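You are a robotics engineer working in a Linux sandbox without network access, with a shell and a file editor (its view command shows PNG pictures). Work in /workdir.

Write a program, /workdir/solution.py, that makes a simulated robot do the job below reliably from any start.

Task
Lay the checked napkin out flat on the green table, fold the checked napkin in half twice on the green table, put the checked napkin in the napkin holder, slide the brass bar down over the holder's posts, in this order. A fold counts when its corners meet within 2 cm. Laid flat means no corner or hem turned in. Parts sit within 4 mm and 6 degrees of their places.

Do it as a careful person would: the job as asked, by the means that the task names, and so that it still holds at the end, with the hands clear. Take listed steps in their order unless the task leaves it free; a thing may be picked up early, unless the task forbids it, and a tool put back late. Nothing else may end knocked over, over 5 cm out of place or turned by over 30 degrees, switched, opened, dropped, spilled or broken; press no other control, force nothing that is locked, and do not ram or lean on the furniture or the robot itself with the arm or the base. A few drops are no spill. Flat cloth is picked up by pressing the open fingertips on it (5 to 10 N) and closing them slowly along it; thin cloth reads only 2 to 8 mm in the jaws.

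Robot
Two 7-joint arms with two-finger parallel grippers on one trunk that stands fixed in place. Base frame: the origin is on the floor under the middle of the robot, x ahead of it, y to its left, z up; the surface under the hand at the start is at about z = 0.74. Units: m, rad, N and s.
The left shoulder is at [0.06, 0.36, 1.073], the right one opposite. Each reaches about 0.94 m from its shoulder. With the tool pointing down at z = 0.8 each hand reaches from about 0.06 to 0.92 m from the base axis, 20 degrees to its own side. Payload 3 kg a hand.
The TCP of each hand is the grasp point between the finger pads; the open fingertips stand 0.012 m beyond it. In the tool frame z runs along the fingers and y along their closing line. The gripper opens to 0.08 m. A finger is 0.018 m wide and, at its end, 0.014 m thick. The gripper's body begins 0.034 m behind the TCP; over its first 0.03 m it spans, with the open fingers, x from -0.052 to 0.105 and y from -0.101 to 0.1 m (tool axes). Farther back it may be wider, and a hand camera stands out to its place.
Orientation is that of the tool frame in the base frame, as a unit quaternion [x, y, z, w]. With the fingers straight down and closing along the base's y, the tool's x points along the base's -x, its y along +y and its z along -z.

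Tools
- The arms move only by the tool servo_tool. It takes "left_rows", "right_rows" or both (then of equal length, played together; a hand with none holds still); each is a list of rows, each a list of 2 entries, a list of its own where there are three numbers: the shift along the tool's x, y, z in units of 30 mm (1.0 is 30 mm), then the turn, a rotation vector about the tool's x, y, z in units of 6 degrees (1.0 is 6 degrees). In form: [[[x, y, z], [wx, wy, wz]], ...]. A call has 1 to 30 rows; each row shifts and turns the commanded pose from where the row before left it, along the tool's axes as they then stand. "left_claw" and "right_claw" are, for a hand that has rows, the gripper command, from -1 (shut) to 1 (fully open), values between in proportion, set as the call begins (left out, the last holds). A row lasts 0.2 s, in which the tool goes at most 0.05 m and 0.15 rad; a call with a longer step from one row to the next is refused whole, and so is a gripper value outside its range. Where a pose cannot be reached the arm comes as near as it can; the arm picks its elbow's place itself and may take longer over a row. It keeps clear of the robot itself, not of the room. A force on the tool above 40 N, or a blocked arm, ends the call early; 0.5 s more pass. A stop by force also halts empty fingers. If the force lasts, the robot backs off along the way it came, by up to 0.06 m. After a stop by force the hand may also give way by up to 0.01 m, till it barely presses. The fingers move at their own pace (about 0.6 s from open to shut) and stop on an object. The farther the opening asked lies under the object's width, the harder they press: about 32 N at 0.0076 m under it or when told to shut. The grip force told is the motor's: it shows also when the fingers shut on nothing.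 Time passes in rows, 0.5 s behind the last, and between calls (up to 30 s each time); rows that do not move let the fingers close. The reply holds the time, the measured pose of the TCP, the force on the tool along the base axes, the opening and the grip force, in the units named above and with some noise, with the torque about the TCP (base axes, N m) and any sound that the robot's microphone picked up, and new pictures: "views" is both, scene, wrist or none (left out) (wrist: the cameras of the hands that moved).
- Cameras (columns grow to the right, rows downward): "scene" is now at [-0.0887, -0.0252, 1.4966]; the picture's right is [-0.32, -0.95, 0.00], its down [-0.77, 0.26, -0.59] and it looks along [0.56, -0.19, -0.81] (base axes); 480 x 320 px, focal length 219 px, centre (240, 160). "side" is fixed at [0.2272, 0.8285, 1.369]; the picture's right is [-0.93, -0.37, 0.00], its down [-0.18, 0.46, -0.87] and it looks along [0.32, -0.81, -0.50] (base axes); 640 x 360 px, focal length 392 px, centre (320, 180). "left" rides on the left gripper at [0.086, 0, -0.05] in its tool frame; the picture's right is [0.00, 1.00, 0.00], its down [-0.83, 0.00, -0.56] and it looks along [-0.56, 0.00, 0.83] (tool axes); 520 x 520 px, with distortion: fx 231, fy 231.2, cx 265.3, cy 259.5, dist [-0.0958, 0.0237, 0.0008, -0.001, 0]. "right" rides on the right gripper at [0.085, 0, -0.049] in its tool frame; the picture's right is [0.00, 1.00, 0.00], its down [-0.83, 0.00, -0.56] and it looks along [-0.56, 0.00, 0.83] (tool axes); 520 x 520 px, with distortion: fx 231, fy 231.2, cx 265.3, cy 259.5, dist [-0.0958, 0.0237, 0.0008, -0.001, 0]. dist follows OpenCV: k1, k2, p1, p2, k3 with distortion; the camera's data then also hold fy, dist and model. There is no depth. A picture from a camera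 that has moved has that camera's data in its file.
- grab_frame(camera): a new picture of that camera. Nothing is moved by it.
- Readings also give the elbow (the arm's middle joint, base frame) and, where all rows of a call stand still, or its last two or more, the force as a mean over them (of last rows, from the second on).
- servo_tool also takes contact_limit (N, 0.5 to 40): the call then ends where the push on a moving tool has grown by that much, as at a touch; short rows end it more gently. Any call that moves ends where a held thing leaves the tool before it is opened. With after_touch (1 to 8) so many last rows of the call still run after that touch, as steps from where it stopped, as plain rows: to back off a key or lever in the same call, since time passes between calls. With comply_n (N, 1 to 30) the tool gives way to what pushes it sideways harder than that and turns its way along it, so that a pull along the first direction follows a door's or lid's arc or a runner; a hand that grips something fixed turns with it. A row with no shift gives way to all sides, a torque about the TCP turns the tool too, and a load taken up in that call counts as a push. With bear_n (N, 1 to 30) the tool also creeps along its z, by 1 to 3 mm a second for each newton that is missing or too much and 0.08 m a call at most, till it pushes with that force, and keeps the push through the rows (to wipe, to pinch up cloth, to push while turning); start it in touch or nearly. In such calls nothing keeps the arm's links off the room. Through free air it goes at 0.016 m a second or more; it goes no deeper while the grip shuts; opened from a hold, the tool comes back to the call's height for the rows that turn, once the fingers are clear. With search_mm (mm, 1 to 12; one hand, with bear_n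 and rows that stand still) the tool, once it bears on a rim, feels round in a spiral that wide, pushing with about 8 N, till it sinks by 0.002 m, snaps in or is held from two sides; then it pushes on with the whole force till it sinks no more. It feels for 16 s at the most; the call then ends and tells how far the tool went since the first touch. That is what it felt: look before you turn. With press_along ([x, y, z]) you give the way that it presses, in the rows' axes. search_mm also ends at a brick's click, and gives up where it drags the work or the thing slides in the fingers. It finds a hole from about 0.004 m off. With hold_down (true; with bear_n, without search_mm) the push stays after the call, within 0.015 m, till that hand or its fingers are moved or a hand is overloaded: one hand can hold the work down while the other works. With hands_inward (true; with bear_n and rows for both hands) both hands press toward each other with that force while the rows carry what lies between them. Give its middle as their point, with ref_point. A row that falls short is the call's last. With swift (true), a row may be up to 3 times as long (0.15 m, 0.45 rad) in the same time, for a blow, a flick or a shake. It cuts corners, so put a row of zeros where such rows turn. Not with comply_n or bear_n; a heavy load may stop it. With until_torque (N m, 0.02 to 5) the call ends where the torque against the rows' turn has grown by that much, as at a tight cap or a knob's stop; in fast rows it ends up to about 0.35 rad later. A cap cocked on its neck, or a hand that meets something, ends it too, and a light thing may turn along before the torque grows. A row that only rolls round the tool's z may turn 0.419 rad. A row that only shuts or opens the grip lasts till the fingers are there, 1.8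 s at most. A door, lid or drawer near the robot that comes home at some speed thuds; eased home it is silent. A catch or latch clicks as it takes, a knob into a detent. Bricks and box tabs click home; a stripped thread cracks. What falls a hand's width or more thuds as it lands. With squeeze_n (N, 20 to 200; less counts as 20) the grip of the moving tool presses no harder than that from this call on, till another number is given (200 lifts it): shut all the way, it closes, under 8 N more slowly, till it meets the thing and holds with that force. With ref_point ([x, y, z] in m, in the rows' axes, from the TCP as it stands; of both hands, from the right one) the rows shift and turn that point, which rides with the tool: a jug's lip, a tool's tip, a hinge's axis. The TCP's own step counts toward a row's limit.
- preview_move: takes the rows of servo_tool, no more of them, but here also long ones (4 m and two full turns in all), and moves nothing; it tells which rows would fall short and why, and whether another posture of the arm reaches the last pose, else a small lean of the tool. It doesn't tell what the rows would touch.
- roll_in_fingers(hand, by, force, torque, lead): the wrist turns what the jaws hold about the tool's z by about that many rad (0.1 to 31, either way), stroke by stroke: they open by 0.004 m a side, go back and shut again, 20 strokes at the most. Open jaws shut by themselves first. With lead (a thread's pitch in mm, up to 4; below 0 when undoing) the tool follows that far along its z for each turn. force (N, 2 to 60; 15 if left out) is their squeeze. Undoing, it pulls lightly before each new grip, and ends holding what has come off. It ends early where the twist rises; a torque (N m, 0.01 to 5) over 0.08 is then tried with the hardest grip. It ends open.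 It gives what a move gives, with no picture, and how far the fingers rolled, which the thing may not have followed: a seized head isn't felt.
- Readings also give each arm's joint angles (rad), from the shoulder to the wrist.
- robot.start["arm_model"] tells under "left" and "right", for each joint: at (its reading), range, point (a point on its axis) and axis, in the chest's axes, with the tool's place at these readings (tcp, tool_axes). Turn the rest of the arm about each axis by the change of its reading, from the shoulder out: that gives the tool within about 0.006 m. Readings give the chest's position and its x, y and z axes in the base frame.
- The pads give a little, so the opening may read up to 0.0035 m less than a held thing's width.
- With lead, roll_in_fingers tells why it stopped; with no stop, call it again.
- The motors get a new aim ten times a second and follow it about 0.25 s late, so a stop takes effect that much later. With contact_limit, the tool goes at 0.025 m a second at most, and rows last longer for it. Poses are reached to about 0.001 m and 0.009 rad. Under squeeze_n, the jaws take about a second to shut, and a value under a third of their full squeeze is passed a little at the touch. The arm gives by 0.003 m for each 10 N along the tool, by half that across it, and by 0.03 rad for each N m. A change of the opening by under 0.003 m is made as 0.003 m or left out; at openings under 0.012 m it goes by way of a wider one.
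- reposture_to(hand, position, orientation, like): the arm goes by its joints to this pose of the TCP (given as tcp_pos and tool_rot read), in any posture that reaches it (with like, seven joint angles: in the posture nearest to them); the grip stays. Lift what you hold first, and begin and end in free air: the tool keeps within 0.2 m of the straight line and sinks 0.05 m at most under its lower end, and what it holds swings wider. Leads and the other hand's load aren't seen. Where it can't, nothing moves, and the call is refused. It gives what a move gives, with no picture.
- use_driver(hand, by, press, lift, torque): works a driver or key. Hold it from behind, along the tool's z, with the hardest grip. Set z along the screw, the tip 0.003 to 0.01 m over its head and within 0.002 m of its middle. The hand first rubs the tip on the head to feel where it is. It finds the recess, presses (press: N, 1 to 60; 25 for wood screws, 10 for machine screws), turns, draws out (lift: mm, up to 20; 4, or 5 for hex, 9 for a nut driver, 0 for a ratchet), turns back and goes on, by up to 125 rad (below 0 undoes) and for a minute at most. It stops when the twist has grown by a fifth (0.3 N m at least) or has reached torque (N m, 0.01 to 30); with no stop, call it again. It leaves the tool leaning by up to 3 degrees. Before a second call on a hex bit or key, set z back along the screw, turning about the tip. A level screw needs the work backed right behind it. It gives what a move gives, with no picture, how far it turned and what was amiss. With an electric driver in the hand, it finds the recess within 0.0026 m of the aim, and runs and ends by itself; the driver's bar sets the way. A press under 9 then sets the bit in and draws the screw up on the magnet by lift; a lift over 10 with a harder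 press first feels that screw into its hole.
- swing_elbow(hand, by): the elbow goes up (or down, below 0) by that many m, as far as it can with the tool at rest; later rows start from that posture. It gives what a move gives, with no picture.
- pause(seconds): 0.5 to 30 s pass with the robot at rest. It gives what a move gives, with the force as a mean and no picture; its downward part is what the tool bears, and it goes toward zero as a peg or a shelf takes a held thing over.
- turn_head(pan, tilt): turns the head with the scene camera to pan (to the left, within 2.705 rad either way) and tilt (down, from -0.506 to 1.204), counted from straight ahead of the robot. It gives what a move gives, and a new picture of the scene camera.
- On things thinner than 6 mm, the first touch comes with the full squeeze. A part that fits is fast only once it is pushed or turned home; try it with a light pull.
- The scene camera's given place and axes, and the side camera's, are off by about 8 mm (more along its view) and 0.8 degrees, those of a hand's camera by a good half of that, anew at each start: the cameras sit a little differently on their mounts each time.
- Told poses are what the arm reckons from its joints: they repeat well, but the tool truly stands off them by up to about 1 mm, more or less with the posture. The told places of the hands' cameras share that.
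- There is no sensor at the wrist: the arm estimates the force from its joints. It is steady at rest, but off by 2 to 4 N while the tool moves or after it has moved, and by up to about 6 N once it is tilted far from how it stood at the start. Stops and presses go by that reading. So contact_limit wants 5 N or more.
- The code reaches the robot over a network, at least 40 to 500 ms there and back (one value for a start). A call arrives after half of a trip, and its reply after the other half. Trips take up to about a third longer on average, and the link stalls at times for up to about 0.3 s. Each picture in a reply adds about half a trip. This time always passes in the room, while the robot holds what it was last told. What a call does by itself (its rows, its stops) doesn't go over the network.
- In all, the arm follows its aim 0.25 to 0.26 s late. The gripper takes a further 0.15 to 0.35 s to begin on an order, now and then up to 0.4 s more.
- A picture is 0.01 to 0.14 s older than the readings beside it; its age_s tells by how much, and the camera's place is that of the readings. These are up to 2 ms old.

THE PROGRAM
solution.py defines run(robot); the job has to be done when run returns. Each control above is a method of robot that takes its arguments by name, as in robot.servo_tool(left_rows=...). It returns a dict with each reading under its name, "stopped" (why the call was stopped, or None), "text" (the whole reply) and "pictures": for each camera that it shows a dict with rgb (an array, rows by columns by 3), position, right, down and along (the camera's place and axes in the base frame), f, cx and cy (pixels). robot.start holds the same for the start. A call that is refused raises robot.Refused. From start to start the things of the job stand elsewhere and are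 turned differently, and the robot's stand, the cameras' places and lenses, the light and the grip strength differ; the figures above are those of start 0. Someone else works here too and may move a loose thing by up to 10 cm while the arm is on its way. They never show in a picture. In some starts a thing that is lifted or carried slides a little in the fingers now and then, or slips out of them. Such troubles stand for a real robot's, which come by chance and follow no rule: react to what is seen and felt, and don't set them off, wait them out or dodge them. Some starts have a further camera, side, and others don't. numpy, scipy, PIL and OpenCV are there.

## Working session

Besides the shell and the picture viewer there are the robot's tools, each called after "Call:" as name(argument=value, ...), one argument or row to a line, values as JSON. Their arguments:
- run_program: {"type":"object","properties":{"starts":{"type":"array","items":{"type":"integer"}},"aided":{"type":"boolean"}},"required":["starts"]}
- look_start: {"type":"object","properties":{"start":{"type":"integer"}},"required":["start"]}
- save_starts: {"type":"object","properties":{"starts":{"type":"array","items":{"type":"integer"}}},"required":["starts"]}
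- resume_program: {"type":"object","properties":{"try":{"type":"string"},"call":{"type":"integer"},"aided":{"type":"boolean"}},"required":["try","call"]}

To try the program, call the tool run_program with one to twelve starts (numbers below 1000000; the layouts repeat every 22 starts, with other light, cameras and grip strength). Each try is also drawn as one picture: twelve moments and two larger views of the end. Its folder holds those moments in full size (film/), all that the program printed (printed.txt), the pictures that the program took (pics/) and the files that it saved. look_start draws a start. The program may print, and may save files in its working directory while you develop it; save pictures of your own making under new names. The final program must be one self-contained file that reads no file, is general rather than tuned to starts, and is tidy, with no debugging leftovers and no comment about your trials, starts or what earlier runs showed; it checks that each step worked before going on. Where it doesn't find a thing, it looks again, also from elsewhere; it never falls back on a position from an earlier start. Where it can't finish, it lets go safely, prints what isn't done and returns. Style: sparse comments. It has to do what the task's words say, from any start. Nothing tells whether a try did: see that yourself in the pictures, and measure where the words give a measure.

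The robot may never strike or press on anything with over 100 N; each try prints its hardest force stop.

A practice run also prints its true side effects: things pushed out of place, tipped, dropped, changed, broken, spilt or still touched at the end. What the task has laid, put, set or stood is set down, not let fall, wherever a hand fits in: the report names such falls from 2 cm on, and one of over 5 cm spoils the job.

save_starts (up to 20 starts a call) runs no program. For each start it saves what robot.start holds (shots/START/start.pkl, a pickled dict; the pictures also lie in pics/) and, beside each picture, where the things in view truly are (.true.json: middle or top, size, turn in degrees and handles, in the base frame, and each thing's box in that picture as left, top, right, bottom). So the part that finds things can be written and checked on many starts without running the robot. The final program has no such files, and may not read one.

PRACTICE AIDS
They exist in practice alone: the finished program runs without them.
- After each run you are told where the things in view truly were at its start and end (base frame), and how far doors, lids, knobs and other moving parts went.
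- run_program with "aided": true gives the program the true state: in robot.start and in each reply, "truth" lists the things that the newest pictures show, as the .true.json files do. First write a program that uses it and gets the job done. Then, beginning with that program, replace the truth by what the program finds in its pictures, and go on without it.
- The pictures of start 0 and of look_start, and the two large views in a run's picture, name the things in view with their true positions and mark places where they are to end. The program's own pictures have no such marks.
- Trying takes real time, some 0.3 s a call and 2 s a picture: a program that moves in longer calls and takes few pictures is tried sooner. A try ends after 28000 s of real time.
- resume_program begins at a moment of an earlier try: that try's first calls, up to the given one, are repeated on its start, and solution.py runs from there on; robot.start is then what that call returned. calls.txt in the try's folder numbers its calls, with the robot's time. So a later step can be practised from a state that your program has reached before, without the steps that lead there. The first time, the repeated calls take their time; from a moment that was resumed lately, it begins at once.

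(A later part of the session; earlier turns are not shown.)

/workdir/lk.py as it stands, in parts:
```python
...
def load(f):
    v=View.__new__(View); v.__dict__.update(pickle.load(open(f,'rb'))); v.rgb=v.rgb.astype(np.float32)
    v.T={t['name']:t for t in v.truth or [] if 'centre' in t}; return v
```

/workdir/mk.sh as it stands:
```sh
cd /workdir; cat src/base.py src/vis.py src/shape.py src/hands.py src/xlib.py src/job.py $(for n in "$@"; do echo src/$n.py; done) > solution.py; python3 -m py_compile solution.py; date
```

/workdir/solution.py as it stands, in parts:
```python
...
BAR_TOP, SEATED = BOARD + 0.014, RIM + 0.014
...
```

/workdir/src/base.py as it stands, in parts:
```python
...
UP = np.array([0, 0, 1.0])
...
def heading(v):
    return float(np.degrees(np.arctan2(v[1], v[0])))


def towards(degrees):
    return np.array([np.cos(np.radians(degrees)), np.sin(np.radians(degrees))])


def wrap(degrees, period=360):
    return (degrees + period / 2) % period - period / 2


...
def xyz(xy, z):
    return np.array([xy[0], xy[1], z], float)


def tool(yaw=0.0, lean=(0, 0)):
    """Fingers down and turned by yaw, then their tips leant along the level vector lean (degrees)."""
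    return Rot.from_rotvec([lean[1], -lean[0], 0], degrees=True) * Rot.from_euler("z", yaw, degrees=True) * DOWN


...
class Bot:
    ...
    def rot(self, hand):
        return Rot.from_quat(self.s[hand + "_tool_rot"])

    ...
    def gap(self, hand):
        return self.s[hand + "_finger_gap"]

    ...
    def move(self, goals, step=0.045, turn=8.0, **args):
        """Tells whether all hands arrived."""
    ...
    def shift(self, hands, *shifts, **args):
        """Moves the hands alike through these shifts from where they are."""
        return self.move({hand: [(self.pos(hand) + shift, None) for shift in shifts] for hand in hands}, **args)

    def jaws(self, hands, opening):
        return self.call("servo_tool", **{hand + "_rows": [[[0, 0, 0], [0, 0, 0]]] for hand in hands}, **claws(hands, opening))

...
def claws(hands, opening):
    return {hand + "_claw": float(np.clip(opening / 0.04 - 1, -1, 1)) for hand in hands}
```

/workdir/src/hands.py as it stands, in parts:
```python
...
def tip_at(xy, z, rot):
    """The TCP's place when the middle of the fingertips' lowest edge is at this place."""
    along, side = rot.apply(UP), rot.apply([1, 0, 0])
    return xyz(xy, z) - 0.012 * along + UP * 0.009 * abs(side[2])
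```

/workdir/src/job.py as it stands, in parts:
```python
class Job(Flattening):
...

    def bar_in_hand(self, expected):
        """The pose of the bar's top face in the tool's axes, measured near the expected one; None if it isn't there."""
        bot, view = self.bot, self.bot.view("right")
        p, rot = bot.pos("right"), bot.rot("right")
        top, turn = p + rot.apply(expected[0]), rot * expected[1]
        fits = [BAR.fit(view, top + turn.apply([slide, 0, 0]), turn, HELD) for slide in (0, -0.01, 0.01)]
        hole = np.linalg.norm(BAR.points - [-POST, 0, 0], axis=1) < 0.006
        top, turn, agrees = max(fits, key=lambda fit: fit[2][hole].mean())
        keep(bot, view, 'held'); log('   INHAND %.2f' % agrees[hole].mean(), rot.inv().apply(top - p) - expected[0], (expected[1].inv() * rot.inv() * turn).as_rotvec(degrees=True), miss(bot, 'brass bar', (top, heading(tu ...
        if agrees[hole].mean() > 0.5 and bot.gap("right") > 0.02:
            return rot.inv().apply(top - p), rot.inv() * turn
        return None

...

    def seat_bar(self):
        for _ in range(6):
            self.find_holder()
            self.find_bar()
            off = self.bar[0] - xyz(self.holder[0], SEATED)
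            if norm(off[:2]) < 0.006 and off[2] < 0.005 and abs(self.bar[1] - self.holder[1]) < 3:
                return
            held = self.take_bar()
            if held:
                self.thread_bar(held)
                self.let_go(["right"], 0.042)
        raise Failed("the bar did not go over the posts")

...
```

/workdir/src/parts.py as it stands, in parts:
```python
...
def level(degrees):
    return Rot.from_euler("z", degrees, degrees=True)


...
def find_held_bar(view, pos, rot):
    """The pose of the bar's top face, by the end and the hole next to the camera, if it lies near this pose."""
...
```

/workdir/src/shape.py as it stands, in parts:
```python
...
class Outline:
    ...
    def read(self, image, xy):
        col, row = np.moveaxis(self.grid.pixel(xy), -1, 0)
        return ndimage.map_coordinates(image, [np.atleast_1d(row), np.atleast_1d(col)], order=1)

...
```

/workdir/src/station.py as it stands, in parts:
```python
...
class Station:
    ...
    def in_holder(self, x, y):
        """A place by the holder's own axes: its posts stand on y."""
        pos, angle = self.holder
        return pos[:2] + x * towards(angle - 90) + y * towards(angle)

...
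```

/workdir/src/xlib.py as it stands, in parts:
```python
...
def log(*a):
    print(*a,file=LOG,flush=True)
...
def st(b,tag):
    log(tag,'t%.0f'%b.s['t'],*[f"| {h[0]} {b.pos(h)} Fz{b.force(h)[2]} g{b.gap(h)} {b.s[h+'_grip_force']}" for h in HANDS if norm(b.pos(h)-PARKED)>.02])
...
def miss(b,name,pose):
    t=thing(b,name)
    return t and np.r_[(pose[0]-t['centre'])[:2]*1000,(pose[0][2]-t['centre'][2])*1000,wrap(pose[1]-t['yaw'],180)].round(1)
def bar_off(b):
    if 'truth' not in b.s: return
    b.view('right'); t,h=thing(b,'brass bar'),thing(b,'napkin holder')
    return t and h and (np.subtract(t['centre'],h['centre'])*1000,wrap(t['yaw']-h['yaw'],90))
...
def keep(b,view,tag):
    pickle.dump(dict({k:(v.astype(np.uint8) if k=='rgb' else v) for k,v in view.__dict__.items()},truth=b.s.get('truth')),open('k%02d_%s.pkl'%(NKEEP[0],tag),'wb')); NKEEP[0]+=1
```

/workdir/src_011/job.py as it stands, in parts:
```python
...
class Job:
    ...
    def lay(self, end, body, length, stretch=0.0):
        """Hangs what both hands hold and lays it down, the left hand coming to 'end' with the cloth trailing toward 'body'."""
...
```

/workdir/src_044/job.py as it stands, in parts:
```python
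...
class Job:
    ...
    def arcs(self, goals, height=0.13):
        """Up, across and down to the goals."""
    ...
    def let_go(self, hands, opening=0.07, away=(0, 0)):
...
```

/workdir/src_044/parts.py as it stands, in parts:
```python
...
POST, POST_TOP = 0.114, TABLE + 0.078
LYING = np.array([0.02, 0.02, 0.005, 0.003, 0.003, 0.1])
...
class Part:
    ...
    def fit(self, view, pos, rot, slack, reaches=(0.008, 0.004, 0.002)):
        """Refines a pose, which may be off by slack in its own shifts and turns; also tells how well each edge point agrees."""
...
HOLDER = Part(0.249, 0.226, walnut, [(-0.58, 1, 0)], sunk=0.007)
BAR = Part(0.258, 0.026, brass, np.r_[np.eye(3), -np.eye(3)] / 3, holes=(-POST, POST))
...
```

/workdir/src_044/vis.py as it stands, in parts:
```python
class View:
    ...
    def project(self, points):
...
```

```bash
cd /workdir/src && cat shape.py hands.py cloth.py
```

```text
SIDE = 0.33
CHECK = SIDE / 28
BITE = 0.06


class Outline:
    """The napkin's silhouette as a closed line (anticlockwise, 2 mm steps), with the run of its checks."""

    def __init__(self, view, centre, z, size=(0.7, 0.9)):
        self.grid = grid = Grid(centre, size, 0.0015)
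        self.mask, seen = cloth_mask(view, grid, z)
        self.area = self.mask.sum() * grid.res ** 2
        self.share = self.area / SIDE ** 2
        self.found = self.share > 0.02
        if not self.found:
            return
        seen[[0, -1]] = seen[:, [0, -1]] = False
        self.whole = not (grow(self.mask, 2) & ~seen).any()
        self.centre = grid.xy[self.mask].mean(0)
        self.rgb = view.sample(grid.at(z))[0]
        line = max(cv2.findContours(self.mask.astype(np.uint8), cv2.RETR_EXTERNAL, cv2.CHAIN_APPROX_NONE)[0], key=len)
        line = ndimage.gaussian_filter1d(grid.world(line[:, 0]), 1.0, axis=0, mode="wrap")
        if cross(line, np.roll(line, -1, 0)).sum() < 0:
            line = line[::-1]
        line = np.vstack([line, line[:1]])
        run = np.r_[0, np.cumsum(np.linalg.norm(np.diff(line, axis=0), axis=1))]
        self.line = np.stack([np.interp(np.arange(0, run[-1], 0.002), run, c) for c in line.T], 1)
        self.depth = (ndimage.distance_transform_edt(self.mask) - ndimage.distance_transform_edt(~self.mask)) * grid.res
        self.stripes = np.sqrt(np.maximum(view.tints(self.rgb)[0] - 0.15, 0))
        xx, xy, yy = (ndimage.gaussian_filter(self.stripes, 2, order=order) for order in ((2, 0), (1, 1), (0, 2)))
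        weave = (xx - yy + 2j * xy) ** 2 * (self.depth > 0.007)
        self.weave = ndimage.gaussian_filter(weave, 7) / (ndimage.gaussian_filter(np.abs(weave), 7) + 1e-12)

    def read(self, image, xy):
        col, row = np.moveaxis(self.grid.pixel(xy), -1, 0)
        return ndimage.map_coordinates(image, [np.atleast_1d(row), np.atleast_1d(col)], order=1)

    def askew(self, xy, direction):
        """The angle between a direction and the checks at these places, in degrees."""
        return abs(wrap(np.degrees(np.angle(self.read(self.weave, xy).mean())) / 4 - heading(direction), 90))

    def tips(self):
        """The convex vertices; 'score' tells how much each looks like one of the napkin's own corners."""
        line, n = self.line, len(self.line)
        back, ahead = np.roll(line, 11, 0) - line, np.roll(line, -11, 0) - line
        angle = np.degrees(np.arctan2(cross(ahead, back), (ahead * back).sum(1))) % 360
        tips = []
        for i in np.flatnonzero((angle <= ndimage.minimum_filter1d(angle, 19, mode="wrap")) & (angle < 158)):
            arms = [line[(i + s * np.arange(3, 19)) % n] for s in (1, -1)]
            (p, a, bend_a), (q, b, bend_b) = fit_line(arms[0]), fit_line(arms[1])
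            opening = np.degrees(np.arctan2(cross(a, b), a @ b)) % 360
            at = p + a * cross(q - p, b) / cross(a, b) if 40 < opening < 140 else line[i]
            blunt = norm(at - line[i])
            at = at if blunt < 0.008 else line[i]
            inward = towards(heading(a) + opening / 2)
            skew = np.hypot(self.askew(at + 0.025 * a + 0.012 * inward, a), self.askew(at + 0.025 * b + 0.012 * inward, b))
            cost = ((opening - 90) / 20) ** 2 + (skew / 20) ** 2 + (blunt / 0.009) ** 2 + ((bend_a + bend_b) / 0.005) ** 2
            tips.append(dict(at=at, index=i, ahead=a, back=b, inward=inward, opening=opening, blunt=blunt, score=np.exp(-cost)))
        return tips

    def hems(self, tips):
        """Pairs of tips with the cloth to the left of their chord, and the log odds that one whole hem joins them."""
        line, n, cells = self.line, len(self.line), self.grid.xy[self.mask]
        tangent = (np.roll(line, -6, 0) - np.roll(line, 6, 0)) @ [1, 1j]
        tangent /= np.abs(tangent) + 1e-9
        along_checks = (self.read(self.weave, line + 0.014 * np.c_[-tangent.imag, tangent.real]) / tangent ** 4).real
        bulk = [np.sum(np.linalg.norm(cells - tip["at"], axis=1) < 0.06) * self.grid.res ** 2 / (np.pi * 0.03 ** 2) for tip in tips]
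        for a, bulk_a in zip(tips, bulk):
            for b, bulk_b in zip(tips, bulk):
                arc = (a["index"] + np.arange((b["index"] - a["index"]) % n)) % n
                along = unit(b["at"] - a["at"])
                if 0.19 < norm(b["at"] - a["at"]) < 0.42 and np.mean(cross(cells - a["at"], along) > 0) < 0.35:
                    bulge = max(cross(line[arc] - a["at"], along).max(), 0)
                    yield a, b, (1.1 + 1.7 * (a["score"] + b["score"]) - 1.45 * (bulk_a + bulk_b) - 19 * bulge
                                 - 14 * abs(0.002 * len(arc) - SIDE) + 1.8 * along_checks[arc[8:-8]].mean())

    def bite(self, target, closing):
        """The place near the target where both open fingertips stand well on the cloth."""
        shifts = np.mgrid[-0.04:0.041:0.002, -0.04:0.041:0.002].reshape(2, -1).T
        cost = np.linalg.norm(shifts, axis=1)
        for side in (-1, 1):
            cost += 1.5 * np.maximum(0.008 - self.read(self.depth, target + shifts + side * (BITE / 2 + 0.005) * towards(closing)), 0)
        return target + shifts[cost.argmin()]

    def inside(self, start, way, depth):
        """The first place that lies this deep within the outline, on a ray that begins a little before start."""
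        ray = start + np.outer(np.arange(-0.04, 0.12, 0.001), way)
        return ray[np.argmax(self.read(self.depth, ray) >= depth)]

    def halfway(self, a, b):
        """The place between two hems that has equally many checks to either side, and the number of all these checks."""
        along, run = unit(b - a), np.arange(0, norm(b - a), 0.001)
        band = a + run[:, None, None] * along + np.linspace(-CHECK, CHECK, 12)[:, None] * left_of(along)
        profile = self.read(self.stripes, band).mean(1)
        wave = (profile - ndimage.gaussian_filter1d(profile, 15)) * np.exp(-1j * np.pi * run / CHECK)
        count = np.unwrap(np.angle(ndimage.gaussian_filter1d(wave, 14, mode="constant"))) / np.pi + run / CHECK + 0.5
        return a + along * np.interp(round((count[0] + count[-1]) / 2), count, run), count[-1] - count[0]

    def corners(self, first):
        """The outline's four outermost places, anticlockwise from the one that lies most in the direction first."""
        box = np.roll(self.box(), -np.argmax(self.box() @ first), 0)
        return np.array([self.line[np.argmax(self.line @ (box[i] - box[i - 2]))] for i in range(4)])

    def sides(self):
        box = self.box()
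        return sorted((box[1] - box[0], box[2] - box[1]), key=norm)

    def box(self):
        """The corners of the smallest rectangle round the outline, anticlockwise."""
        corners = cv2.boxPoints(cv2.minAreaRect((self.line * 1000).astype(np.float32))).astype(float) / 1000
        return corners if cross(corners[1] - corners[0], corners[2] - corners[1]) > 0 else corners[::-1]


def fit_line(points):
    middle = points.mean(0)
    along = np.linalg.svd(points - middle, full_matrices=False)[2][0]
    along = along if along @ (points[-1] - points[0]) > 0 else -along
    return middle, along, np.std(cross(points - middle, along))


def comfortable(hand, p, yaw):
    """The yaw nearest to this one that leaves the last joint some room at p."""
    middle = heading(p[:2] - SHOULDER[hand]) + WRIST_MIDDLE[hand]
    return middle + float(np.clip(wrap(yaw - middle), -138, 138))


def either_way(hand, p, closing):
    """Of the two yaws that close the jaws along this heading, the one that is easier on the wrist."""
    middle = heading(p[:2] - SHOULDER[hand]) + WRIST_MIDDLE[hand]
    return middle + wrap(closing - 90 - middle, 180)


def stance(hand, p, yaw, partner=None):
    """The rotation at p with this yaw. The wrist leans away from a partner hand, and as far as the arm's span asks."""
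    wanted = 0 if partner is None else 17 * np.sign((partner[:2] - p[:2]) @ towards(yaw))
    degrees = np.array(sorted(range(-50, 51), key=abs))
    leans = np.r_[np.outer(wanted + degrees[:55], towards(yaw)), np.outer(degrees, unit(p[:2] - SHOULDER[hand]))]
    angles = np.radians(np.linalg.norm(leans, axis=1))
    fingers = np.c_[np.radians(leans) * np.sinc(angles / np.pi)[:, None], -np.cos(angles)]
    shoulder = xyz(SHOULDER[hand], SHOULDER_HEIGHT) - p
    spans = np.hypot(np.linalg.norm(np.cross(fingers, shoulder), axis=1) - 0.088, fingers @ shoulder + 0.207)
    possible = (spans > 0.245) & (spans < 0.686)
    return tool(yaw, leans[possible.argmax() if possible.any() else -1])


def tip_at(xy, z, rot):
    """The TCP's place when the middle of the fingertips' lowest edge is at this place."""
    along, side = rot.apply(UP), rot.apply([1, 0, 0])
    return xyz(xy, z) - 0.012 * along + UP * 0.009 * abs(side[2])


class Cloth(Station):
    """The ways to handle cloth. Grips give, for each hand, the fingertips' place and the rotation."""

    def __init__(self, robot):
        super().__init__(robot)
        self.missed = []

    def grip(self, hand, xy, yaw, partner=None):
        """The grip at this place, or None if the hand can't set both fingertips down there."""
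        rot = stance(hand, xyz(xy, self.surface(xy) + 0.012), yaw, partner)
        if xy[0] < self.front + 0.02 or abs(rot.apply([0, 1, 0])[2]) > 0.03 or norm(yaw_lean(rot)[1]) > 28:
            return None
        return (np.array(xy), rot) if self.is_clear([(tip_at(xy, self.surface(xy), rot), rot)]) else None

    def single_grip(self, xy, closing):
        yaw = either_way("right", xy, closing)
        return self.grip("right", xy, yaw) or self.grip("right", xy, comfortable("right", xy, yaw + 180))

    def double_grip(self, ends, shape=None):
        """Grips at both ends that close across the line between them, with the cameras facing apart where they can.
        Given the outline, they may turn and shift a little to get a hold."""
        chord, slack = heading(ends[1] - ends[0]), (0, 15, -15, 30, -30) if shape else (0,)
        if not -135 < chord < -20 or norm(ends[1] - SHOULDER["right"]) < 0.39:
            return None
        grips = {}
        for hand, end, other, yaws in zip(HANDS, ends, ends[::-1], ((chord, chord - 180), (chord + 180, chord))):
            for yaw in (comfortable(hand, end, yaw + off) for off in slack for yaw in yaws):
                if not grips.get(hand) and abs(wrap(yaw - chord, 180)) < max(slack) + 5 and self.grip(hand, end, yaw, other):
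                    grips[hand] = self.grip(hand, shape.bite(end, yaw + 90) if shape else end, yaw, other)
            if not grips.get(hand):
                return None
        return grips if not shape or norm(grips["left"][0] - grips["right"][0]) > 0.16 else None

    def over(self, grips, *heights):
        return {hand: [(tip_at(xy, self.surface(xy) + z, rot), rot) for z in heights] for hand, (xy, rot) in grips.items()}

    def approach(self, grips):
        return self.arcs({hand: way[0] for hand, way in self.over(grips, 0.06).items()})

    def reachable(self, grips):
        return bool(grips) and self.fits({hand: self.approach(grips)[hand] + way for hand, way in self.over(grips, 0.004).items()})

    def touch(self, grips, opening, forces):
        """Sets the fingertips on the cloth, each hand with its force."""
        bot = self.bot
        if not bot.move(self.approach(grips), **claws(grips, opening)):
            return False
        bot.move(self.over(grips, 0.02, 0.011, 0.006, 0.004, 0.0025, 0.001), step=0.015)
        for _ in range(8):
            lacks = {hand: force - bot.force(hand)[2] for hand, force in zip(grips, forces)}
            if all(abs(lack) < 1 + 0.15 * force for lack, force in zip(lacks.values(), forces)):
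                break
            bot.move({hand: (bot.pos(hand) - np.clip(0.00022 * lack, -0.003, 0.003) * UP, None) for hand, lack in lacks.items()}, step=0.001)
        st(bot, 'touch')  #dev
        return True

    def holds(self, hands, least=0.0008):
        return all(self.bot.gap(hand) > least for hand in hands)

    def pinch(self, grips, gaps=(BITE,), forces=(8, 8), anchor=(0, 0), least=0.0008):
        """Gathers cloth between the fingertips, closing through these gaps, and lifts it a little.
        With an anchor, a level direction, the finger on that side stays put while the other one comes to it."""
        bot, anchor = self.bot, xyz(anchor, 0)
        if not self.touch(grips, gaps[0], forces):
            self.missed += [xy for xy, _ in grips.values()]
            return False
        for wider, gap in zip(gaps, [*gaps[1:], 0]):
            if anchor.any():
                bot.shift(grips, *np.outer((0.3, 0.7, 1, 1), anchor) * (wider - max(gap, 0.004)) / 2, **claws(grips, gap))
            else:
                bot.jaws(grips, gap)
        for _ in range(3):
            if any(bot.gap(hand) > 0.008 for hand in grips):
                bot.jaws(grips, 0)
        st(bot, 'shut')  #dev
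        held = self.holds(grips, least)
        bot.shift(grips, held * (0.03 * UP + 0.02 * anchor), step=0.01)
        st(bot, 'lift')  #dev
        if held and self.holds(grips):
            self.missed = []
            return True
        log('MISS')  #dev
        self.missed += [xy for hand, (xy, _) in grips.items() if not self.holds([hand], least)]
        bot.move(self.over(grips, 0.006), step=0.01)
        self.let_go(grips, gaps[0])
        return False

    def let_go(self, hands, opening=0.07, away=(0, 0)):
        self.bot.jaws(hands, opening)
        self.bot.shift(hands, xyz(away, 0) * 0.015 + 0.01 * UP, xyz(away, 0) * 0.03 + 0.05 * UP, step=0.02)

    def stroke(self, grip, goal, force, turn=0, opening=0.08):
        """Presses the right fingertips on the cloth and slides it over the table, until they are at the goal."""
        bot = self.bot
        if self.touch({"right": grip}, opening, [force]):
            goal = bot.pos("right") + xyz(goal - grip[0], 0), level(turn) * grip[1]
            bot.move({"right": goal}, step=0.009, turn=4, **({"bear_n": force} if turn else {}))
            st(bot, 'stroked')  #dev
            bot.shift(["right"], 0.05 * UP, step=0.025)

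    def chord(self):
        return (self.bot.tips("right") - self.bot.tips("left"))[:2]

    def abreast(self, stations):
        """Ways for both hands through stations: the left fingertips' place and height, and the heading to the right ones."""
        ways = {hand: [] for hand in HANDS}
        for left, z, across in stations:
            ends = left, left + norm(self.chord()) * towards(across)
            for hand, xy, other in zip(HANDS, ends, ends[::-1]):
                yaw = yaw_lean(self.bot.rot(hand))[0] + across - heading(self.chord())
                rot = stance(hand, xyz(xy, TABLE + z + 0.012), comfortable(hand, xy, yaw), other)
                ways[hand].append((tip_at(xy, TABLE + z, rot), rot))
        return ways

    def carry(self, stations, step):
        return self.bot.move(self.abreast(stations), step=step)

    def lay(self, ways, step):
        """Goes down these ways; after a stop it still goes on to their ends, so that nothing is let go from high up."""
        if not self.bot.move(ways, step=step):
            self.bot.move({hand: way[-1] for hand, way in ways.items()}, step=step)
        st(self.bot, 'laid')  #dev

    def first_fitting(self, plans):
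        """The first of these lists of stations that both hands can go through."""
        return next((stations for stations in plans if self.fits(self.abreast(stations))), plans[-1])


class Flattening(Cloth):
    """Opens the napkin step by step: by one tip while no hem shows, then by the ends of a hem."""

    def __init__(self, robot):
        super().__init__(robot)
        self.moves_left = 80
        self.moves_left = DEV['moves']  #dev
        self.released, self.trailing = [], np.zeros(2)

    def doubt(self, xy):
        return sum(norm(xy - other) < 0.015 for other in self.missed)

    def corners(self, shape):
        """Near left, near right, far right and far left."""
        return shape.corners(-U - W)

    def trail(self, shape, tips):
        """Lifts the napkin by one tip and lays it down trailing, with its lowest corner on the track."""
        bot, options = self.bot, []
        middle = [dict(at=shape.centre - 0.045 * towards(a), inward=towards(a), score=-1) for a in (0, 45, 90, 135)]
        for tip in tips + middle:
            closing = heading(tip["inward"])
            grip = self.single_grip(shape.bite(tip["at"] + 0.045 * tip["inward"], closing), closing)
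            if grip:
                cramped = max(0.43 - norm(grip[0] - SHOULDER["right"]), 0)
                worth = tip["score"] + 3 * norm(tip["at"] - shape.centre) - 0.5 * self.doubt(grip[0]) - 5 * cramped
                options.append((worth - 0.7 * tip.get("held", 0), grip, tip["score"]))
        if not options:
            raise Failed("the napkin lies out of reach")
        _, grip, score = max(options, key=lambda option: option[0])
        draw(shape, tips, 'trail', [grip[0]])  #dev
        if not self.pinch({"right": grip}):
            return
        way, tail = towards(-68), self.track(0.19, 0.015)
        stations = [xyz(tail + s * way, TABLE + z) for s, z in ((-0.12, 0.47), (0.01, 0.37), (0.26, 0.09), (0.35, 0.03), (0.39, 0.017))]
        poses = [(p, stance("right", p, 25)) for p in stations]
        bot.move({"right": [(bot.pos("right") + 0.2 * UP, None), poses[0]]})
        self.lay({"right": poses[1:]}, 0.035)
        self.released, self.trailing = [(bot.pos("right")[:2], score)], np.zeros(2)
        self.let_go(["right"], away=way)
        self.napkin = tail + 0.2 * way

    def pairs(self, shape, tips, diagonals):
        """Ways to hold the napkin in two hands, the most promising first."""
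        offers = []
        for a, b, odds in shape.hems(tips):
            along = unit(b["at"] - a["at"])
            odds -= (1.5 if shape.share > 0.6 else 0.5) * (left_of(along) @ self.trailing)
            offers.append((a, b, odds, [(0.024, inset) for inset in (0.04, 0.055, 0.07)]))
        for a, b in itertools.combinations(tips if diagonals else [], 2):
            if norm(b["at"] - a["at"]) > 0.32:
                offers.append((a, b, 2 * (a["score"] + b["score"]) + 10 * min(norm(b["at"] - a["at"]), 0.4) - 7.5, [(0.04, 0)]))
        pairs = []
        for a, b, odds, insets in sorted(offers, key=lambda offer: -offer[2])[:8]:
            along = unit(b["at"] - a["at"])
            for short, inset in insets[:1 if shape.share < 0.55 else 3]:
                ends = [(tip["at"] + short * sense * along + inset * left_of(along), tip["score"]) for tip, sense in ((a, 1), (b, -1))]
                ends, scores = zip(*sorted(ends, key=lambda end: end[0] @ towards(-75)))
                grips = self.double_grip(ends, shape)
                if grips:
                    odds -= 1.5 * sum(self.doubt(xy) for xy, _ in grips.values())
                    break
            pairs.append(dict(odds=odds, ends=ends, scores=scores, grips=grips, hem=inset > 0, body=np.sign((ends[1] - ends[0]) @ along)))
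        return sorted(pairs, key=lambda pair: -pair["odds"] - 1.2 * bool(pair["grips"]))

    def raise_taut(self, height, most):
        """Lifts what both hands hold and draws the right hand away until it is taut."""
        bot, left, clear = self.bot, self.bot.tips("left")[:2], self.track(0.2, 0)
        self.carry([(left + 0.3 * (clear - left), 0.4 * height, heading(self.chord())), (clear, height, ACROSS)], 0.045)
        out = xyz(unit(self.chord()), 0)
        if most > norm(self.chord()) and self.holds(HANDS):
            if not bot.shift(["right"], out * (most - norm(self.chord())), step=0.01, contact_limit=6):
                bot.shift(["right"], -0.01 * out)
        log('   span %.3f' % norm(self.chord()))  #dev

    def spread(self, pair, opened, body):
        """Hangs the napkin between both hands and lays it down, trailing toward the far end (body 1) or the near end (-1)."""
        if not self.pinch(pair["grips"]):
            return False
        height = 0.3 if opened else 0.35
        self.raise_taut(height, 0.32 if opened else 0.41)
        way = ((0, height), (0.025, height - 0.035), (height - 0.08, 0.075), (height, 0.04), (0.41, 0.025), (0.44, 0.008))
        stations = self.first_fitting([[(self.track(scale * (0.44 - s if body > 0 else s), across), z, ACROSS) for s, z in way]
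                                       for scale in (1, 0.95, 0.88, 0.8) for across in (0.024, 0.045)])
        log('   stations', stations[0][0], stations[-1][0])  #dev
        self.carry(stations[:1], 0.035)
        self.lay(self.abreast(stations[1:]), 0.025)
        self.released = [(self.bot.pos(hand)[:2], score) for hand, score in zip(HANDS, pair["scores"])]
        self.let_go(HANDS, away=-body * U)
        self.trailing = body * U
        self.napkin = stations[-1][0] + 0.14 * (W + body * U)
        return True

    def draw_out(self, shape):
        """Draws the napkin by its trailing hem, which pulls the slack out that the grips have left."""
        corners = self.corners(shape)
        a, b = corners[2:] if self.trailing @ U > 0 else corners[:2]
        inward = left_of(unit(b - a))
        xy = shape.inside((a + b) / 2, inward, 0.016)
        grip = self.single_grip(xy, heading(b - a))
        draw(shape, [], 'drag', [xy])  #dev
        if grip:
            self.stroke(grip, xy - 0.13 * inward, 5)
            self.napkin, self.released = shape.centre - 0.1 * inward, []

    def fetch(self, shape, pair):
        """Draws the napkin over the table by one end of the pair, until both hands can reach the pair."""
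        for distance, i, turn in itertools.product(np.arange(0.04, 0.3, 0.03), (0, 1), (0, -20, 20, -40, 40, -60, 60, -80, 80)):
            xy, other = pair["ends"][i], pair["ends"][1 - i]
            out, axle = heading(xy - shape.centre), xy + 1.33 * (shape.centre - xy)
            goal = xy + distance * towards(out + turn)
            swing = wrap(heading(goal - axle) - out)
            follower = goal + norm(other - xy) * towards(heading(other - xy) + swing)
            if not (-0.01 < (goal - self.near) @ W < 0.04 and 0.05 < (goal - self.near) @ U < 0.36
                    and -115 < heading(follower - goal) < -35 and self.double_grip([goal, follower])):
                continue
            closing = heading(other - xy) + 90
            grip = self.single_grip(shape.bite(xy, closing), closing)
            if not grip or self.doubt(grip[0]):
                continue
            draw(shape, [], 'fetch%.1f' % pair['odds'], [*pair['ends'], goal])  #dev
            if self.pinch({"right": grip}):
                rot = tool(comfortable("right", goal, yaw_lean(grip[1])[0] + swing))
                self.lay(self.over({"right": (goal, rot)}, 0.015, 0.006), 0.02)
                self.released, self.trailing = [(goal, pair["scores"][i])], np.zeros(2)
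                self.let_go(["right"], away=unit(goal - axle))
                self.napkin = shape.centre + goal - xy
            return True
        return False

    def is_flat(self, shape, tips):
        corners = self.corners(shape)
        sides = np.linalg.norm(corners - np.roll(corners, 1, 0), axis=1)
        diagonals = np.linalg.norm(corners[:2] - corners[2:], axis=1)
        if shape.share > 0.9: log('flat?', sides, diagonals, '%.3f' % shape.share, np.array([min(tips, key=lambda t: norm(t['at'] - c))['blunt'] for c in corners]) * 1000, np.array([shape.halfway(*(shape.inside(p + 0.03 * left_of(unit(b - a)), unit(q - p), 0) for p, q in ((a, b), (b, a))))[1] for a, b in zip(corners, np.roll(corners, -1, 0))]))  #dev
        return sides.min() > SIDE - 0.016 and diagonals.min() > 1.414 * SIDE - 0.022 and shape.share > 0.965

    def flatten(self, usable):
        """Goes on until the napkin lies flat and usable gives something for its outline, which is then returned."""
        stale, best, slack = 0, 0, False
        while True:
            shape = self.survey()
            tips = shape.tips()
            log('SURVEY', self.moves_left, 'share %.3f' % shape.share, 'stale', stale)  #dev
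            result = self.is_flat(shape, tips) and usable(shape)
            if result:
                draw(shape, tips, 'FLAT')  #dev
                return result
            if not self.moves_left or time.time() - T0 > DEV['real']: draw(shape, tips, 'end'); self.moves_left = 0  #dev
            if not self.moves_left:
                raise Failed("the napkin did not come to lie flat")
            self.moves_left -= 1
            if slack and shape.share > 0.65:
                self.draw_out(shape)
                slack = False
                continue
            for xy, score in self.released if tips else ():
                tip = min(tips, key=lambda tip: norm(tip["at"] - xy) - 0.3 * norm(tip["at"] - shape.centre))
                tip.update(score=max(tip["score"], 0.8 * score), held=True)
            if shape.share > best + 0.08:
                stale, best = min(stale, 1), shape.share
            opened, slack = shape.share > 0.55, False
            least = (-3.5 if stale < 9 else 9) if opened else (-3, -2.5, -1.5, 0, 9)[min(stale, 4)]
            for pair in self.pairs(shape, tips, diagonals=not stale and shape.share < 0.62)[:5]:
                log('pair %.1f' % pair['odds'], pair['hem'], pair['body'], *pair['ends'], bool(pair['grips']))  #dev
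                if pair["odds"] < least:
                    continue
                if self.reachable(pair["grips"]):
                    flip = -1 if shape.share > 0.8 and stale % 3 == 0 and stale else 1
                    draw(shape, tips, ('diag' if not pair['hem'] else 'flip' if flip < 0 else 'near' if pair['body'] > 0 else 'far') + '%.1f' % pair['odds'], [g[0] for g in pair['grips'].values()])  #dev
                    opened &= pair["hem"]
                    slack = self.spread(pair, opened, flip * pair["body"] if opened else -1)
                elif pair["odds"] < -1 or not self.fetch(shape, pair):
                    continue
                stale += 1
                break
            else:
                self.trail(shape, tips)
                stale, best = 0, 0
```

```bash
cd /workdir && cat src/xlib.py src/guard.py mk.py t1.py lk.py last.sh lastn.sh seq.py mo.py; ls
```

```text
import time,pickle
np.set_printoptions(precision=3,suppress=True,linewidth=250,legacy='1.25')
T0=time.time()
DEV=dict(moves=80,real=2400,bar=False)
LOG=open('log.txt','w')
def log(*a):
    print(*a,file=LOG,flush=True)
def thing(b,name):
    return next((t for t in b.s.get('truth',None) or [] if t['name']==name and 'centre' in t),None)
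def st(b,tag):
    log(tag,'t%.0f'%b.s['t'],*[f"| {h[0]} {b.pos(h)} Fz{b.force(h)[2]} g{b.gap(h)} {b.s[h+'_grip_force']}" for h in HANDS if norm(b.pos(h)-PARKED)>.02])
def corners(b):
    n=thing(b,'checked napkin')
    if n: log('     K call',NCALL[0],'real %.0f'%(time.time()-T0),n['own_corners'],n['lies_open'],'top',n['top_z'])
    else: log('     K call',NCALL[0],'real %.0f'%(time.time()-T0),'[[]] 0 top')
def gaps(b,tag,look=True):
    if 'truth' not in b.s: return
    if look: b.view('right')
    n=thing(b,'checked napkin')
    if n:
        k=np.array(n['own_corners']); u=np.c_[[U,W,[0,0]],UP]; near=[(i,m) for i in range(4) for m in range(i) if norm(k[i]-k[m])<.12]
        log('   GAPS',tag,'max %.0f'%max([0]+[1000*norm((k[i]-k[m])[:2]) for i,m in near]),*['%d%d%s'%(i,m,(u@(k[i]-k[m])*1000).round().astype(int).tolist()) for i,m in near],'top',n['top_z'],'at',n['centre'][:2])
def miss(b,name,pose):
    t=thing(b,name)
    return t and np.r_[(pose[0]-t['centre'])[:2]*1000,(pose[0][2]-t['centre'][2])*1000,wrap(pose[1]-t['yaw'],180)].round(1)
def bar_off(b):
    if 'truth' not in b.s: return
    b.view('right'); t,h=thing(b,'brass bar'),thing(b,'napkin holder')
    return t and h and (np.subtract(t['centre'],h['centre'])*1000,wrap(t['yaw']-h['yaw'],90))
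_call=Bot.call
NCALL=[0]
def _logged(self,name,**a):
    r=_call(self,name,**a); NCALL[0]+=1
    extra=[l for l in r['text'].split('\n') if not l.startswith(('t:','left_','right_','chest','head','left joints allow','right joints allow','stops so far'))]
    if extra and name!='grab_frame': log('   !!',NCALL[0],name,r['t'],' / '.join(extra)[:220])
    return r
Bot.call=_logged
NPIC=[0]
def draw(o,tips=(),tag='',extra=()):
    if not o.found: return
    im=o.rgb.clip(0,255).astype(np.uint8).copy()
    for t in tips:
        c=tuple(o.grid.pixel(t['at']).round().astype(int).tolist())
        cv2.circle(im,c,4,(0,0,255) if t['score']>.3 else (255,255,0),1); cv2.putText(im,'%.0f'%(100*t['score']),(c[0]+5,c[1]),0,.6,(0,0,0),2)
    for p in extra: cv2.drawMarker(im,tuple(o.grid.pixel(p).round().astype(int).tolist()),(0,255,255),0,13,2)
    r,c=o.grid.pixel(o.centre)[::-1]
    im=cv2.getRectSubPix(im,(380,380),(float(c),float(r)))
    cv2.imwrite('d%02d_%s.png'%(NPIC[0],tag),im[:,:,::-1]); NPIC[0]+=1
NKEEP=[0]
def keep(b,view,tag):
    pickle.dump(dict({k:(v.astype(np.uint8) if k=='rgb' else v) for k,v in view.__dict__.items()},truth=b.s.get('truth')),open('k%02d_%s.pkl'%(NKEEP[0],tag),'wb')); NKEEP[0]+=1
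_run=run
def run(robot):
    import traceback
    try: _run(robot)
    except Exception: log('CRASH',traceback.format_exc()); print('CRASH')
# mk.py [final | key=value ...]
import sys,re,py_compile
final=sys.argv[1:]==['final']
parts=['base','vis','shape','hands','parts']+([] if final else ['xlib'])+['station','cloth','job']
out=[]
for p in parts:
    for l in open(f'/workdir/src/{p}.py'):
        if final and '#dev=' in l: l=re.match(' *',l).group()+l.split('#dev=')[1]
        elif final and '#dev' in l: continue
        out.append(l)
s=''.join(out)
if not final:
    for a in sys.argv[1:]:
        if '=' in a: s+='DEV.update(%s)\n'%a
        else: s+=open(f'/workdir/src/{a}.py').read()
open('/workdir/solution.py','w').write(s); py_compile.compile('/workdir/solution.py',doraise=True)
exec(open('/workdir/lk.py').read())
import time
C=[]
def log(*a): C.append(a[0][-4:])
for f in sorted(glob.glob(sys.argv[1]))[::int(sys.argv[2])]:
    v=load(f); t=v.T['brass bar']; h=v.T['napkin holder']; C.clear()
    top=np.array(t['centre'])+[0,0,.007]; rot=level(wrap(t['yaw']-90,180)+90); t0=time.time()
    r=[find_held_bar(v,top+rot.apply([d,0,0]),rot) for d in (.012,.045,-.05)]
    hp=xyz(h['centre'],RIM); p,q,a=HOLDER.fit(v,hp+[.002,-.002,0],level(wrap(h['yaw']-90,180)+90),LYING)
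    print(f[8:-9],C,r[0] and ((r[0][0]-top)*1000,(rot.inv()*r[0][1]).as_rotvec(degrees=True)),[bool(x) for x in r[1:]],'H',(p-hp)*1000,'%.2f'%a.mean(),'%.1fs'%(time.time()-t0))
import pickle,glob,sys
for p in ('base','vis','shape','hands','parts'): exec(open(f'/workdir/src/{p}.py').read())
np.set_printoptions(precision=1,suppress=True,linewidth=200)
def log(*a): pass
def load(f):
    v=View.__new__(View); v.__dict__.update(pickle.load(open(f,'rb'))); v.rgb=v.rgb.astype(np.float32)
    v.T={t['name']:t for t in v.truth or [] if 'centre' in t}; return v
# last.sh cols size [grep]
d=$(ls -d /workdir/runs/* | tail -1); cd $d; echo $d; grep -E "${3:-GAPS|!!|===|HOLDER|PREVIEW|REPOST}" log.txt | cut -c1-230; grep -A12 Traceback printed.txt | tail -8
python3 /workdir/mo.py /workdir/v/a.png $1 $2 $(ls -tr [dsph][0-9]*.png | tail -${4:-24})
# lastn.sh runs cols size grep
fs=""
for d in $(ls -d /workdir/runs/* | tail -$1); do cd $d; echo $d; grep -E "${4:-ALL4|!!|===|HOLDER|PREVIEW|REPOST}" log.txt | cut -c1-200; grep -A12 Traceback printed.txt | tail -8
fs="$fs $(ls -tr $d/[dsph][0-9]*.png | grep -v _pre | tail -$2)"; n=$(ls $d/[dsph][0-9]*.png | grep -v _pre | wc -l); while [ $n -lt $2 ]; do fs="$fs /workdir/v/blank.png"; n=$((n+1)); done; done
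python3 /workdir/mo.py /workdir/v/a.png $2 $3 $fs
import sys,glob,re,os
for d in sorted(glob.glob('/workdir/runs/'+sys.argv[1]+'*'),key=lambda d:int(d.split('start')[-1])):
    L=open(d+'/log.txt').read(); op=re.findall(r'K call (\d+) real (\d+) .*\]\] ([\d.]+) top',L)
    acts=[re.sub(r'[-\d.]+$','',os.path.basename(f)[4:-4]) for f in sorted(glob.glob(d+'/d[0-9]*.png'))]
    print(d.split('/')[-1][9:].ljust(3),' '.join('%s>%s'%(o[2][1:] if float(o[2])<1 else '1.',a[:5]) for o,a in zip(op,acts+['']*9)),'|real',op[-1][1],'prev',L.count('PREVIEW'),'!!',len(re.findall('!!(?!.*by as much)',L)),'TB' if 'Traceback' in open(d+'/printed.txt').read() else '')
import sys,cv2,numpy as np
# mo.py out cols size files...
out,cols,size=sys.argv[1],int(sys.argv[2]),int(sys.argv[3])
ims=[]
for f in sys.argv[4:]:
    im=cv2.imread(f)
    s=size/max(im.shape[:2]); im=cv2.resize(im,None,fx=s,fy=s,interpolation=cv2.INTER_AREA if s<1 else cv2.INTER_CUBIC)
    cv2.putText(im,f.split('/')[-1][:-4],(4,16),0,0.5,(0,255,255),1)
    ims.append(im)
H=max(i.shape[0] for i in ims);W=max(i.shape[1] for i in ims)
ims=[cv2.copyMakeBorder(i,0,H-i.shape[0],0,W-i.shape[1],cv2.BORDER_CONSTANT) for i in ims]
while len(ims)%cols: ims.append(ims[0]*0)
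cv2.imwrite(out,np.vstack([np.hstack(ims[r:r+cols]) for r in range(0,len(ims),cols)]))
__pycache__
dev.py
ed.py
fake.py
feat.pkl
last.sh
lastn.sh
lk.py
locks
lv.py
mk.py
mk.sh
mo.py
mont.py
mounts44.npy
old
pics
pin.py
q.sh
queue.txt
rep.sh
runs
seq.py
sheet.py
shots
solution.py
src
src_011
src_016
src_021
src_044
start0
sum.py
surv.pkl
t1.py
t10.py
t2.py
t3.py
t4.py
t5.py
t6.py
t7.py
t8.py
t9.py
v
```

```bash
cd /workdir && ls runs/046*/k*.pkl | head -30; cat > t11.py <<'E'
exec(open('/workdir/lk.py').read())
fs=sorted(glob.glob(sys.argv[1]))
ims=[]
for i in map(int,sys.argv[2:]):
    v=load(fs[i]); t=v.T['brass bar']
    top=np.array(t['centre'])+[0,0,.007]; rot=level(wrap(t['yaw']-90,180)+90)
    r=find_held_bar(v,top,rot)
    S=4
    uv=v.project(top+rot.apply(BAR.points))[0]
    c=v.project(top+rot.apply([-POST,0,0]))[0]
    im=cv2.resize(cv2.getRectSubPix(v.rgb.astype(np.uint8),(130,130),(float(int(c[0]))+.5,float(int(c[1]))+.5)),None,fx=S,fy=S,interpolation=cv2.INTER_CUBIC)
    o=np.array([int(c[0])+.5-64.5,int(c[1])+.5-64.5])
    for p in uv: cv2.circle(im,tuple((((p-o)+.5)*S-.5).round().astype(int).tolist()),1,(255,0,0),-1)
    if r:
        for p in v.project(r[0]+r[1].apply(BAR.points))[0]: cv2.circle(im,tuple((((p-o)+.5)*S-.5).round().astype(int).tolist()),1,(0,0,255),-1)
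        print(t,(r[0]-top)*1000,(r[0]+r[1].apply([-POST,0,0])-top-rot.apply([-POST,0,0]))*1000, v.p-top)
    ims.append(im); ims.append(v.rgb.astype(np.uint8))
cv2.imwrite('v/a.png',np.vstack([np.hstack(ims[i:i+2]) for i in range(0,len(ims),2)])[:,:,::-1])
E
python3 t11.py 'runs/046*/k*held.pkl' 0 1
```

```text
runs/046_start7/k00_held.pkl
runs/046_start7/k01_held.pkl
runs/046_start7/k02_held.pkl
runs/046_start7/k03_held.pkl
runs/046_start7/k04_held.pkl
runs/046_start7/k05_held.pkl
runs/046_start7/k06_held.pkl
runs/046_start7/k07_held.pkl
runs/046_start7/k08_held.pkl
runs/046_start7/k09_held.pkl
runs/046_start7/k10_held.pkl
runs/046_start7/k11_held.pkl
runs/046_start7/k12_held.pkl
runs/046_start7/k13_held.pkl
runs/046_start7/k14_held.pkl
runs/046_start7/k15_held.pkl
runs/046_start7/k16_held.pkl
runs/046_start7/k17_held.pkl
runs/046_start7/k18_held.pkl
runs/046_start7/k19_held.pkl
runs/046_start7/k20_held.pkl
runs/046_start7/k21_held.pkl
runs/046_start7/k22_held.pkl
runs/046_start7/k23_held.pkl
runs/046_start7/k24_held.pkl
runs/046_start7/k25_held.pkl
runs/046_start7/k26_held.pkl
runs/046_start7/k27_held.pkl
runs/046_start7/k28_held.pkl
runs/046_start7/k29_held.pkl
{'name': 'brass bar', 'centre': [0.267, 0.074, 0.757], 'size': [0.258, 0.026, 0.014], 'yaw': -103.0, 'tilt': 0, 'foot_top_z': [0.75, 0.764]} [-1.5 -1.2  0.7] [-0.8 -1.3 -3.4] [-0.  -0.1  0.1]
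{'name': 'brass bar', 'centre': [0.442, -0.009, 0.836], 'size': [0.258, 0.026, 0.014], 'yaw': -90.0, 'tilt': 1, 'foot_top_z': [0.827, 0.844]} [-0.2 -1.9  0.8] [-0.3 -1.8 -3.2] [ 0.  -0.1  0.1]
```

View /workdir/v/a.png

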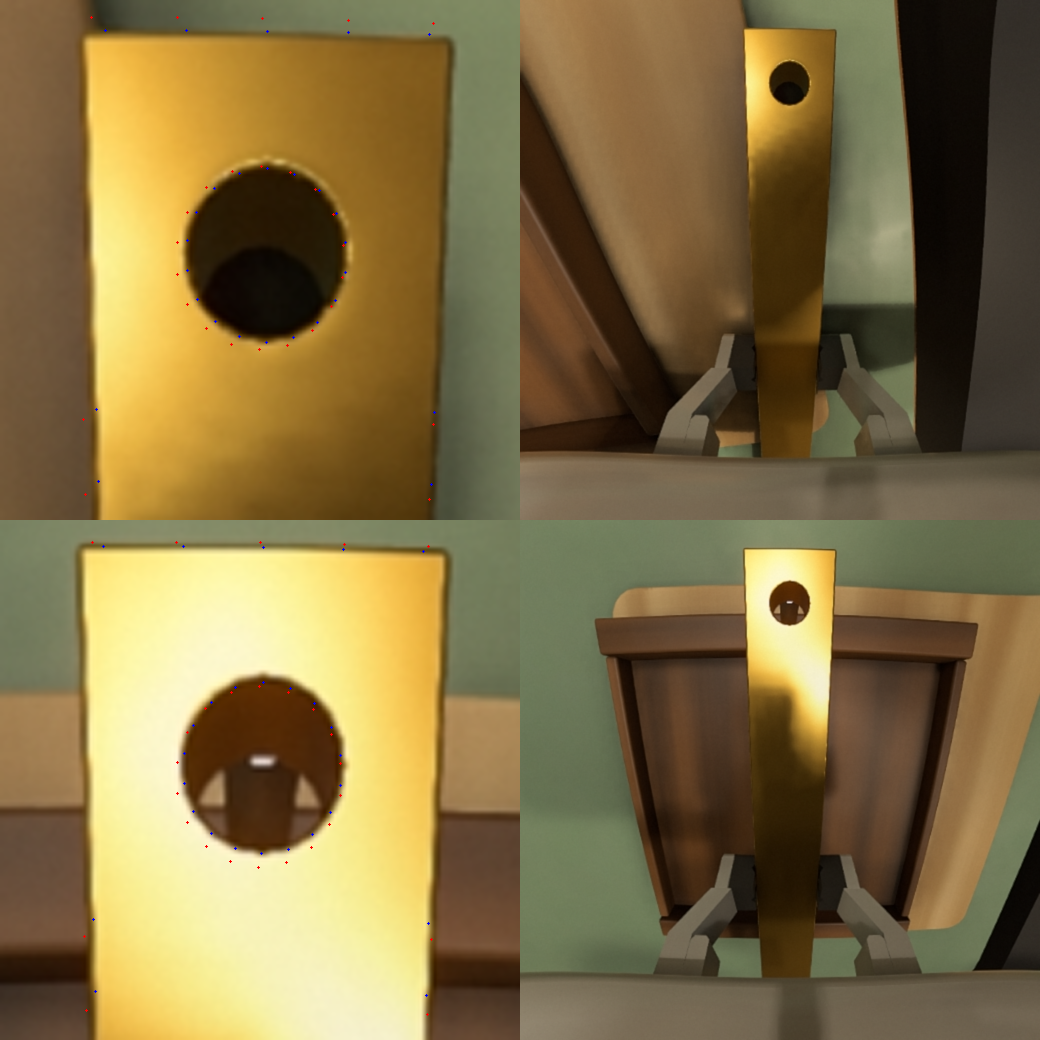

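```bash
cd /workdir && python3 - <<'E'
import re
s=open('src/job.py').read()
a=s.index('    def bar_in_hand('); b=s.index('    def seat_bar(')
new='''    def bar_in_hand(self, view, expected):
        """The pose of the bar's top face in the tool's axes, measured near the expected one; None if it isn't there."""
        p, rot = self.bot.pos("right"), self.bot.rot("right")
        pose = self.bot.gap("right") > 0.02 and find_held_bar(view, p + rot.apply(expected[0]), rot * expected[1])
        keep(self.bot, view, 'held'); pose and log('   INHAND', 1000 * (rot.inv().apply(pose[0] - p) - expected[0]), (expected[1].inv() * rot.inv() * pose[1]).as_rotvec(degrees=True), miss(self.bot, 'brass bar', (pose[0], heading(pose[1].apply([1, 0, 0])))), self.bot.gap('right'))  #dev
        return pose and (rot.inv().apply(pose[0] - p), rot.inv() * pose[1])

    def take_bar(self):
        """Grasps the bar so that the hand's camera sees one of its holes, and gives its pose in the hand, or None."""
        bot, (top, angle) = self.bot, self.bar
        rot = tool(angle, -16 * towards(angle))
        p = tip_at(top[:2] - 0.018 * towards(angle), top[2] - 0.012, rot)
        if not bot.move(self.arcs({"right": (p + 0.025 * UP, rot)}), **claws(["right"], 0.042)):
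            return None
        held = None
        if bot.move({"right": (p, rot)}, step=0.005, contact_limit=8):
            bot.jaws(["right"], 0)
            held = self.bar_in_hand(bot.view("right"), (rot.inv().apply(top - p), rot.inv() * level(angle)))
        st(bot, 'bar taken')  #dev
        if not held:
            self.let_go(["right"], 0.042)
        return held

    def bar_to(self, held, xy, z, angle):
        """The hand's pose that puts the top face of the held bar there."""
        rot = level(angle) * held[1].inv()
        return xyz(xy, z) - rot.apply(held[0]), rot

    def thread_bar(self, taken):
        """Slides the held bar down over the posts, or else puts it back where it lay."""
        bot, above, (home, angle) = self.bot, POST_TOP + 0.024, self.bar
        way = [self.bar_to(taken, home, above + 0.008, angle), self.bar_to(taken, self.holder[0], above + 0.008, self.holder[1])]
        bot.move({"right": way}, step=0.02, turn=4)
        for x, y in ((0, 0), (0, 0), (0, 0.002), (0, -0.002), (0.002, 0), (-0.002, 0)):
            view = bot.view("right")
            held = self.bar_in_hand(view, taken)
            pos, rot, agrees = HOLDER.fit(view, self.holder[0], level(self.holder[1]), LYING)
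            log('   holder %.2f' % agrees.mean(), miss(bot, 'napkin holder', (pos, heading(rot.apply([1, 0, 0])))))  #dev
            if not held or agrees.mean() < 0.25:
                break
            self.holder = pos, heading(rot.apply([1, 0, 0]))
            hover, seat = (self.bar_to(held, self.in_holder(x, y), z, self.holder[1]) for z in (above, SEATED - 0.003))
            if not bot.move({"right": hover}, step=0.005, turn=2, contact_limit=9):
                continue
            log('   hover', x, y, bar_off(bot))  #dev
            bot.move({"right": seat}, step=0.005, contact_limit=9)
            st(bot, 'bar down')  #dev
            if bot.pos("right")[2] < seat[0][2] + 0.012:
                return
            bot.move({"right": (hover[0] + 0.008 * UP, None)}, step=0.01)
        if bot.gap("right") > 0.02:
            bot.move({"right": [way[0], self.bar_to(taken, home, home[2] + 0.02, angle)]}, step=0.02, turn=4)
            bot.shift(["right"], -0.025 * UP, step=0.005, contact_limit=8)

'''
open('src/job.py','w').write(s[:a]+new+s[b:])
E
python3 mk.py bar=True guard
```

```text
(no output)
```

Call:
run_program(
  starts=[7],
  aided=true,
)

```text
start 7: the program ran to its end; ended at 81 s after 46 calls; force stops 0; side effects: none; picture: runs/047_start7/film.png
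truly, at the start (base frame, m): checked napkin middle [0.591, -0.734, 0.761], its own corners [[0.691, -0.693, 0.741], [0.62, -0.771, 0.74], [0.615, -0.762, 0.786], [0.457, -0.628, 0.741]], 29% lying open; green table top [0.596, -0.3, 0.74], turned -90.0 degrees; napkin holder top [0.442, -0.02, 0.756], turned -90.0 degrees; brass bar middle [0.267, 0.074, 0.757], turned -103.0 degrees; napkin holder middle [0.442, -0.02, 0.784], turned -90.0 degrees; slim maple board middle [0.405, -0.02, 0.745], turned -90.0 degrees
truly, at the end (base frame, m): checked napkin middle [0.591, -0.734, 0.761], its own corners [[0.691, -0.693, 0.741], [0.62, -0.771, 0.74], [0.615, -0.762, 0.786], [0.457, -0.628, 0.741]], 29% lying open; green table top [0.596, -0.3, 0.74], turned -90.0 degrees; napkin holder top [0.442, -0.02, 0.756], turned -90.0 degrees; brass bar middle [0.442, -0.02, 0.781], turned -89.0 degrees; napkin holder middle [0.442, -0.02, 0.784], turned -90.0 degrees; slim maple board middle [0.405, -0.02, 0.745], turned -90.0 degrees
```

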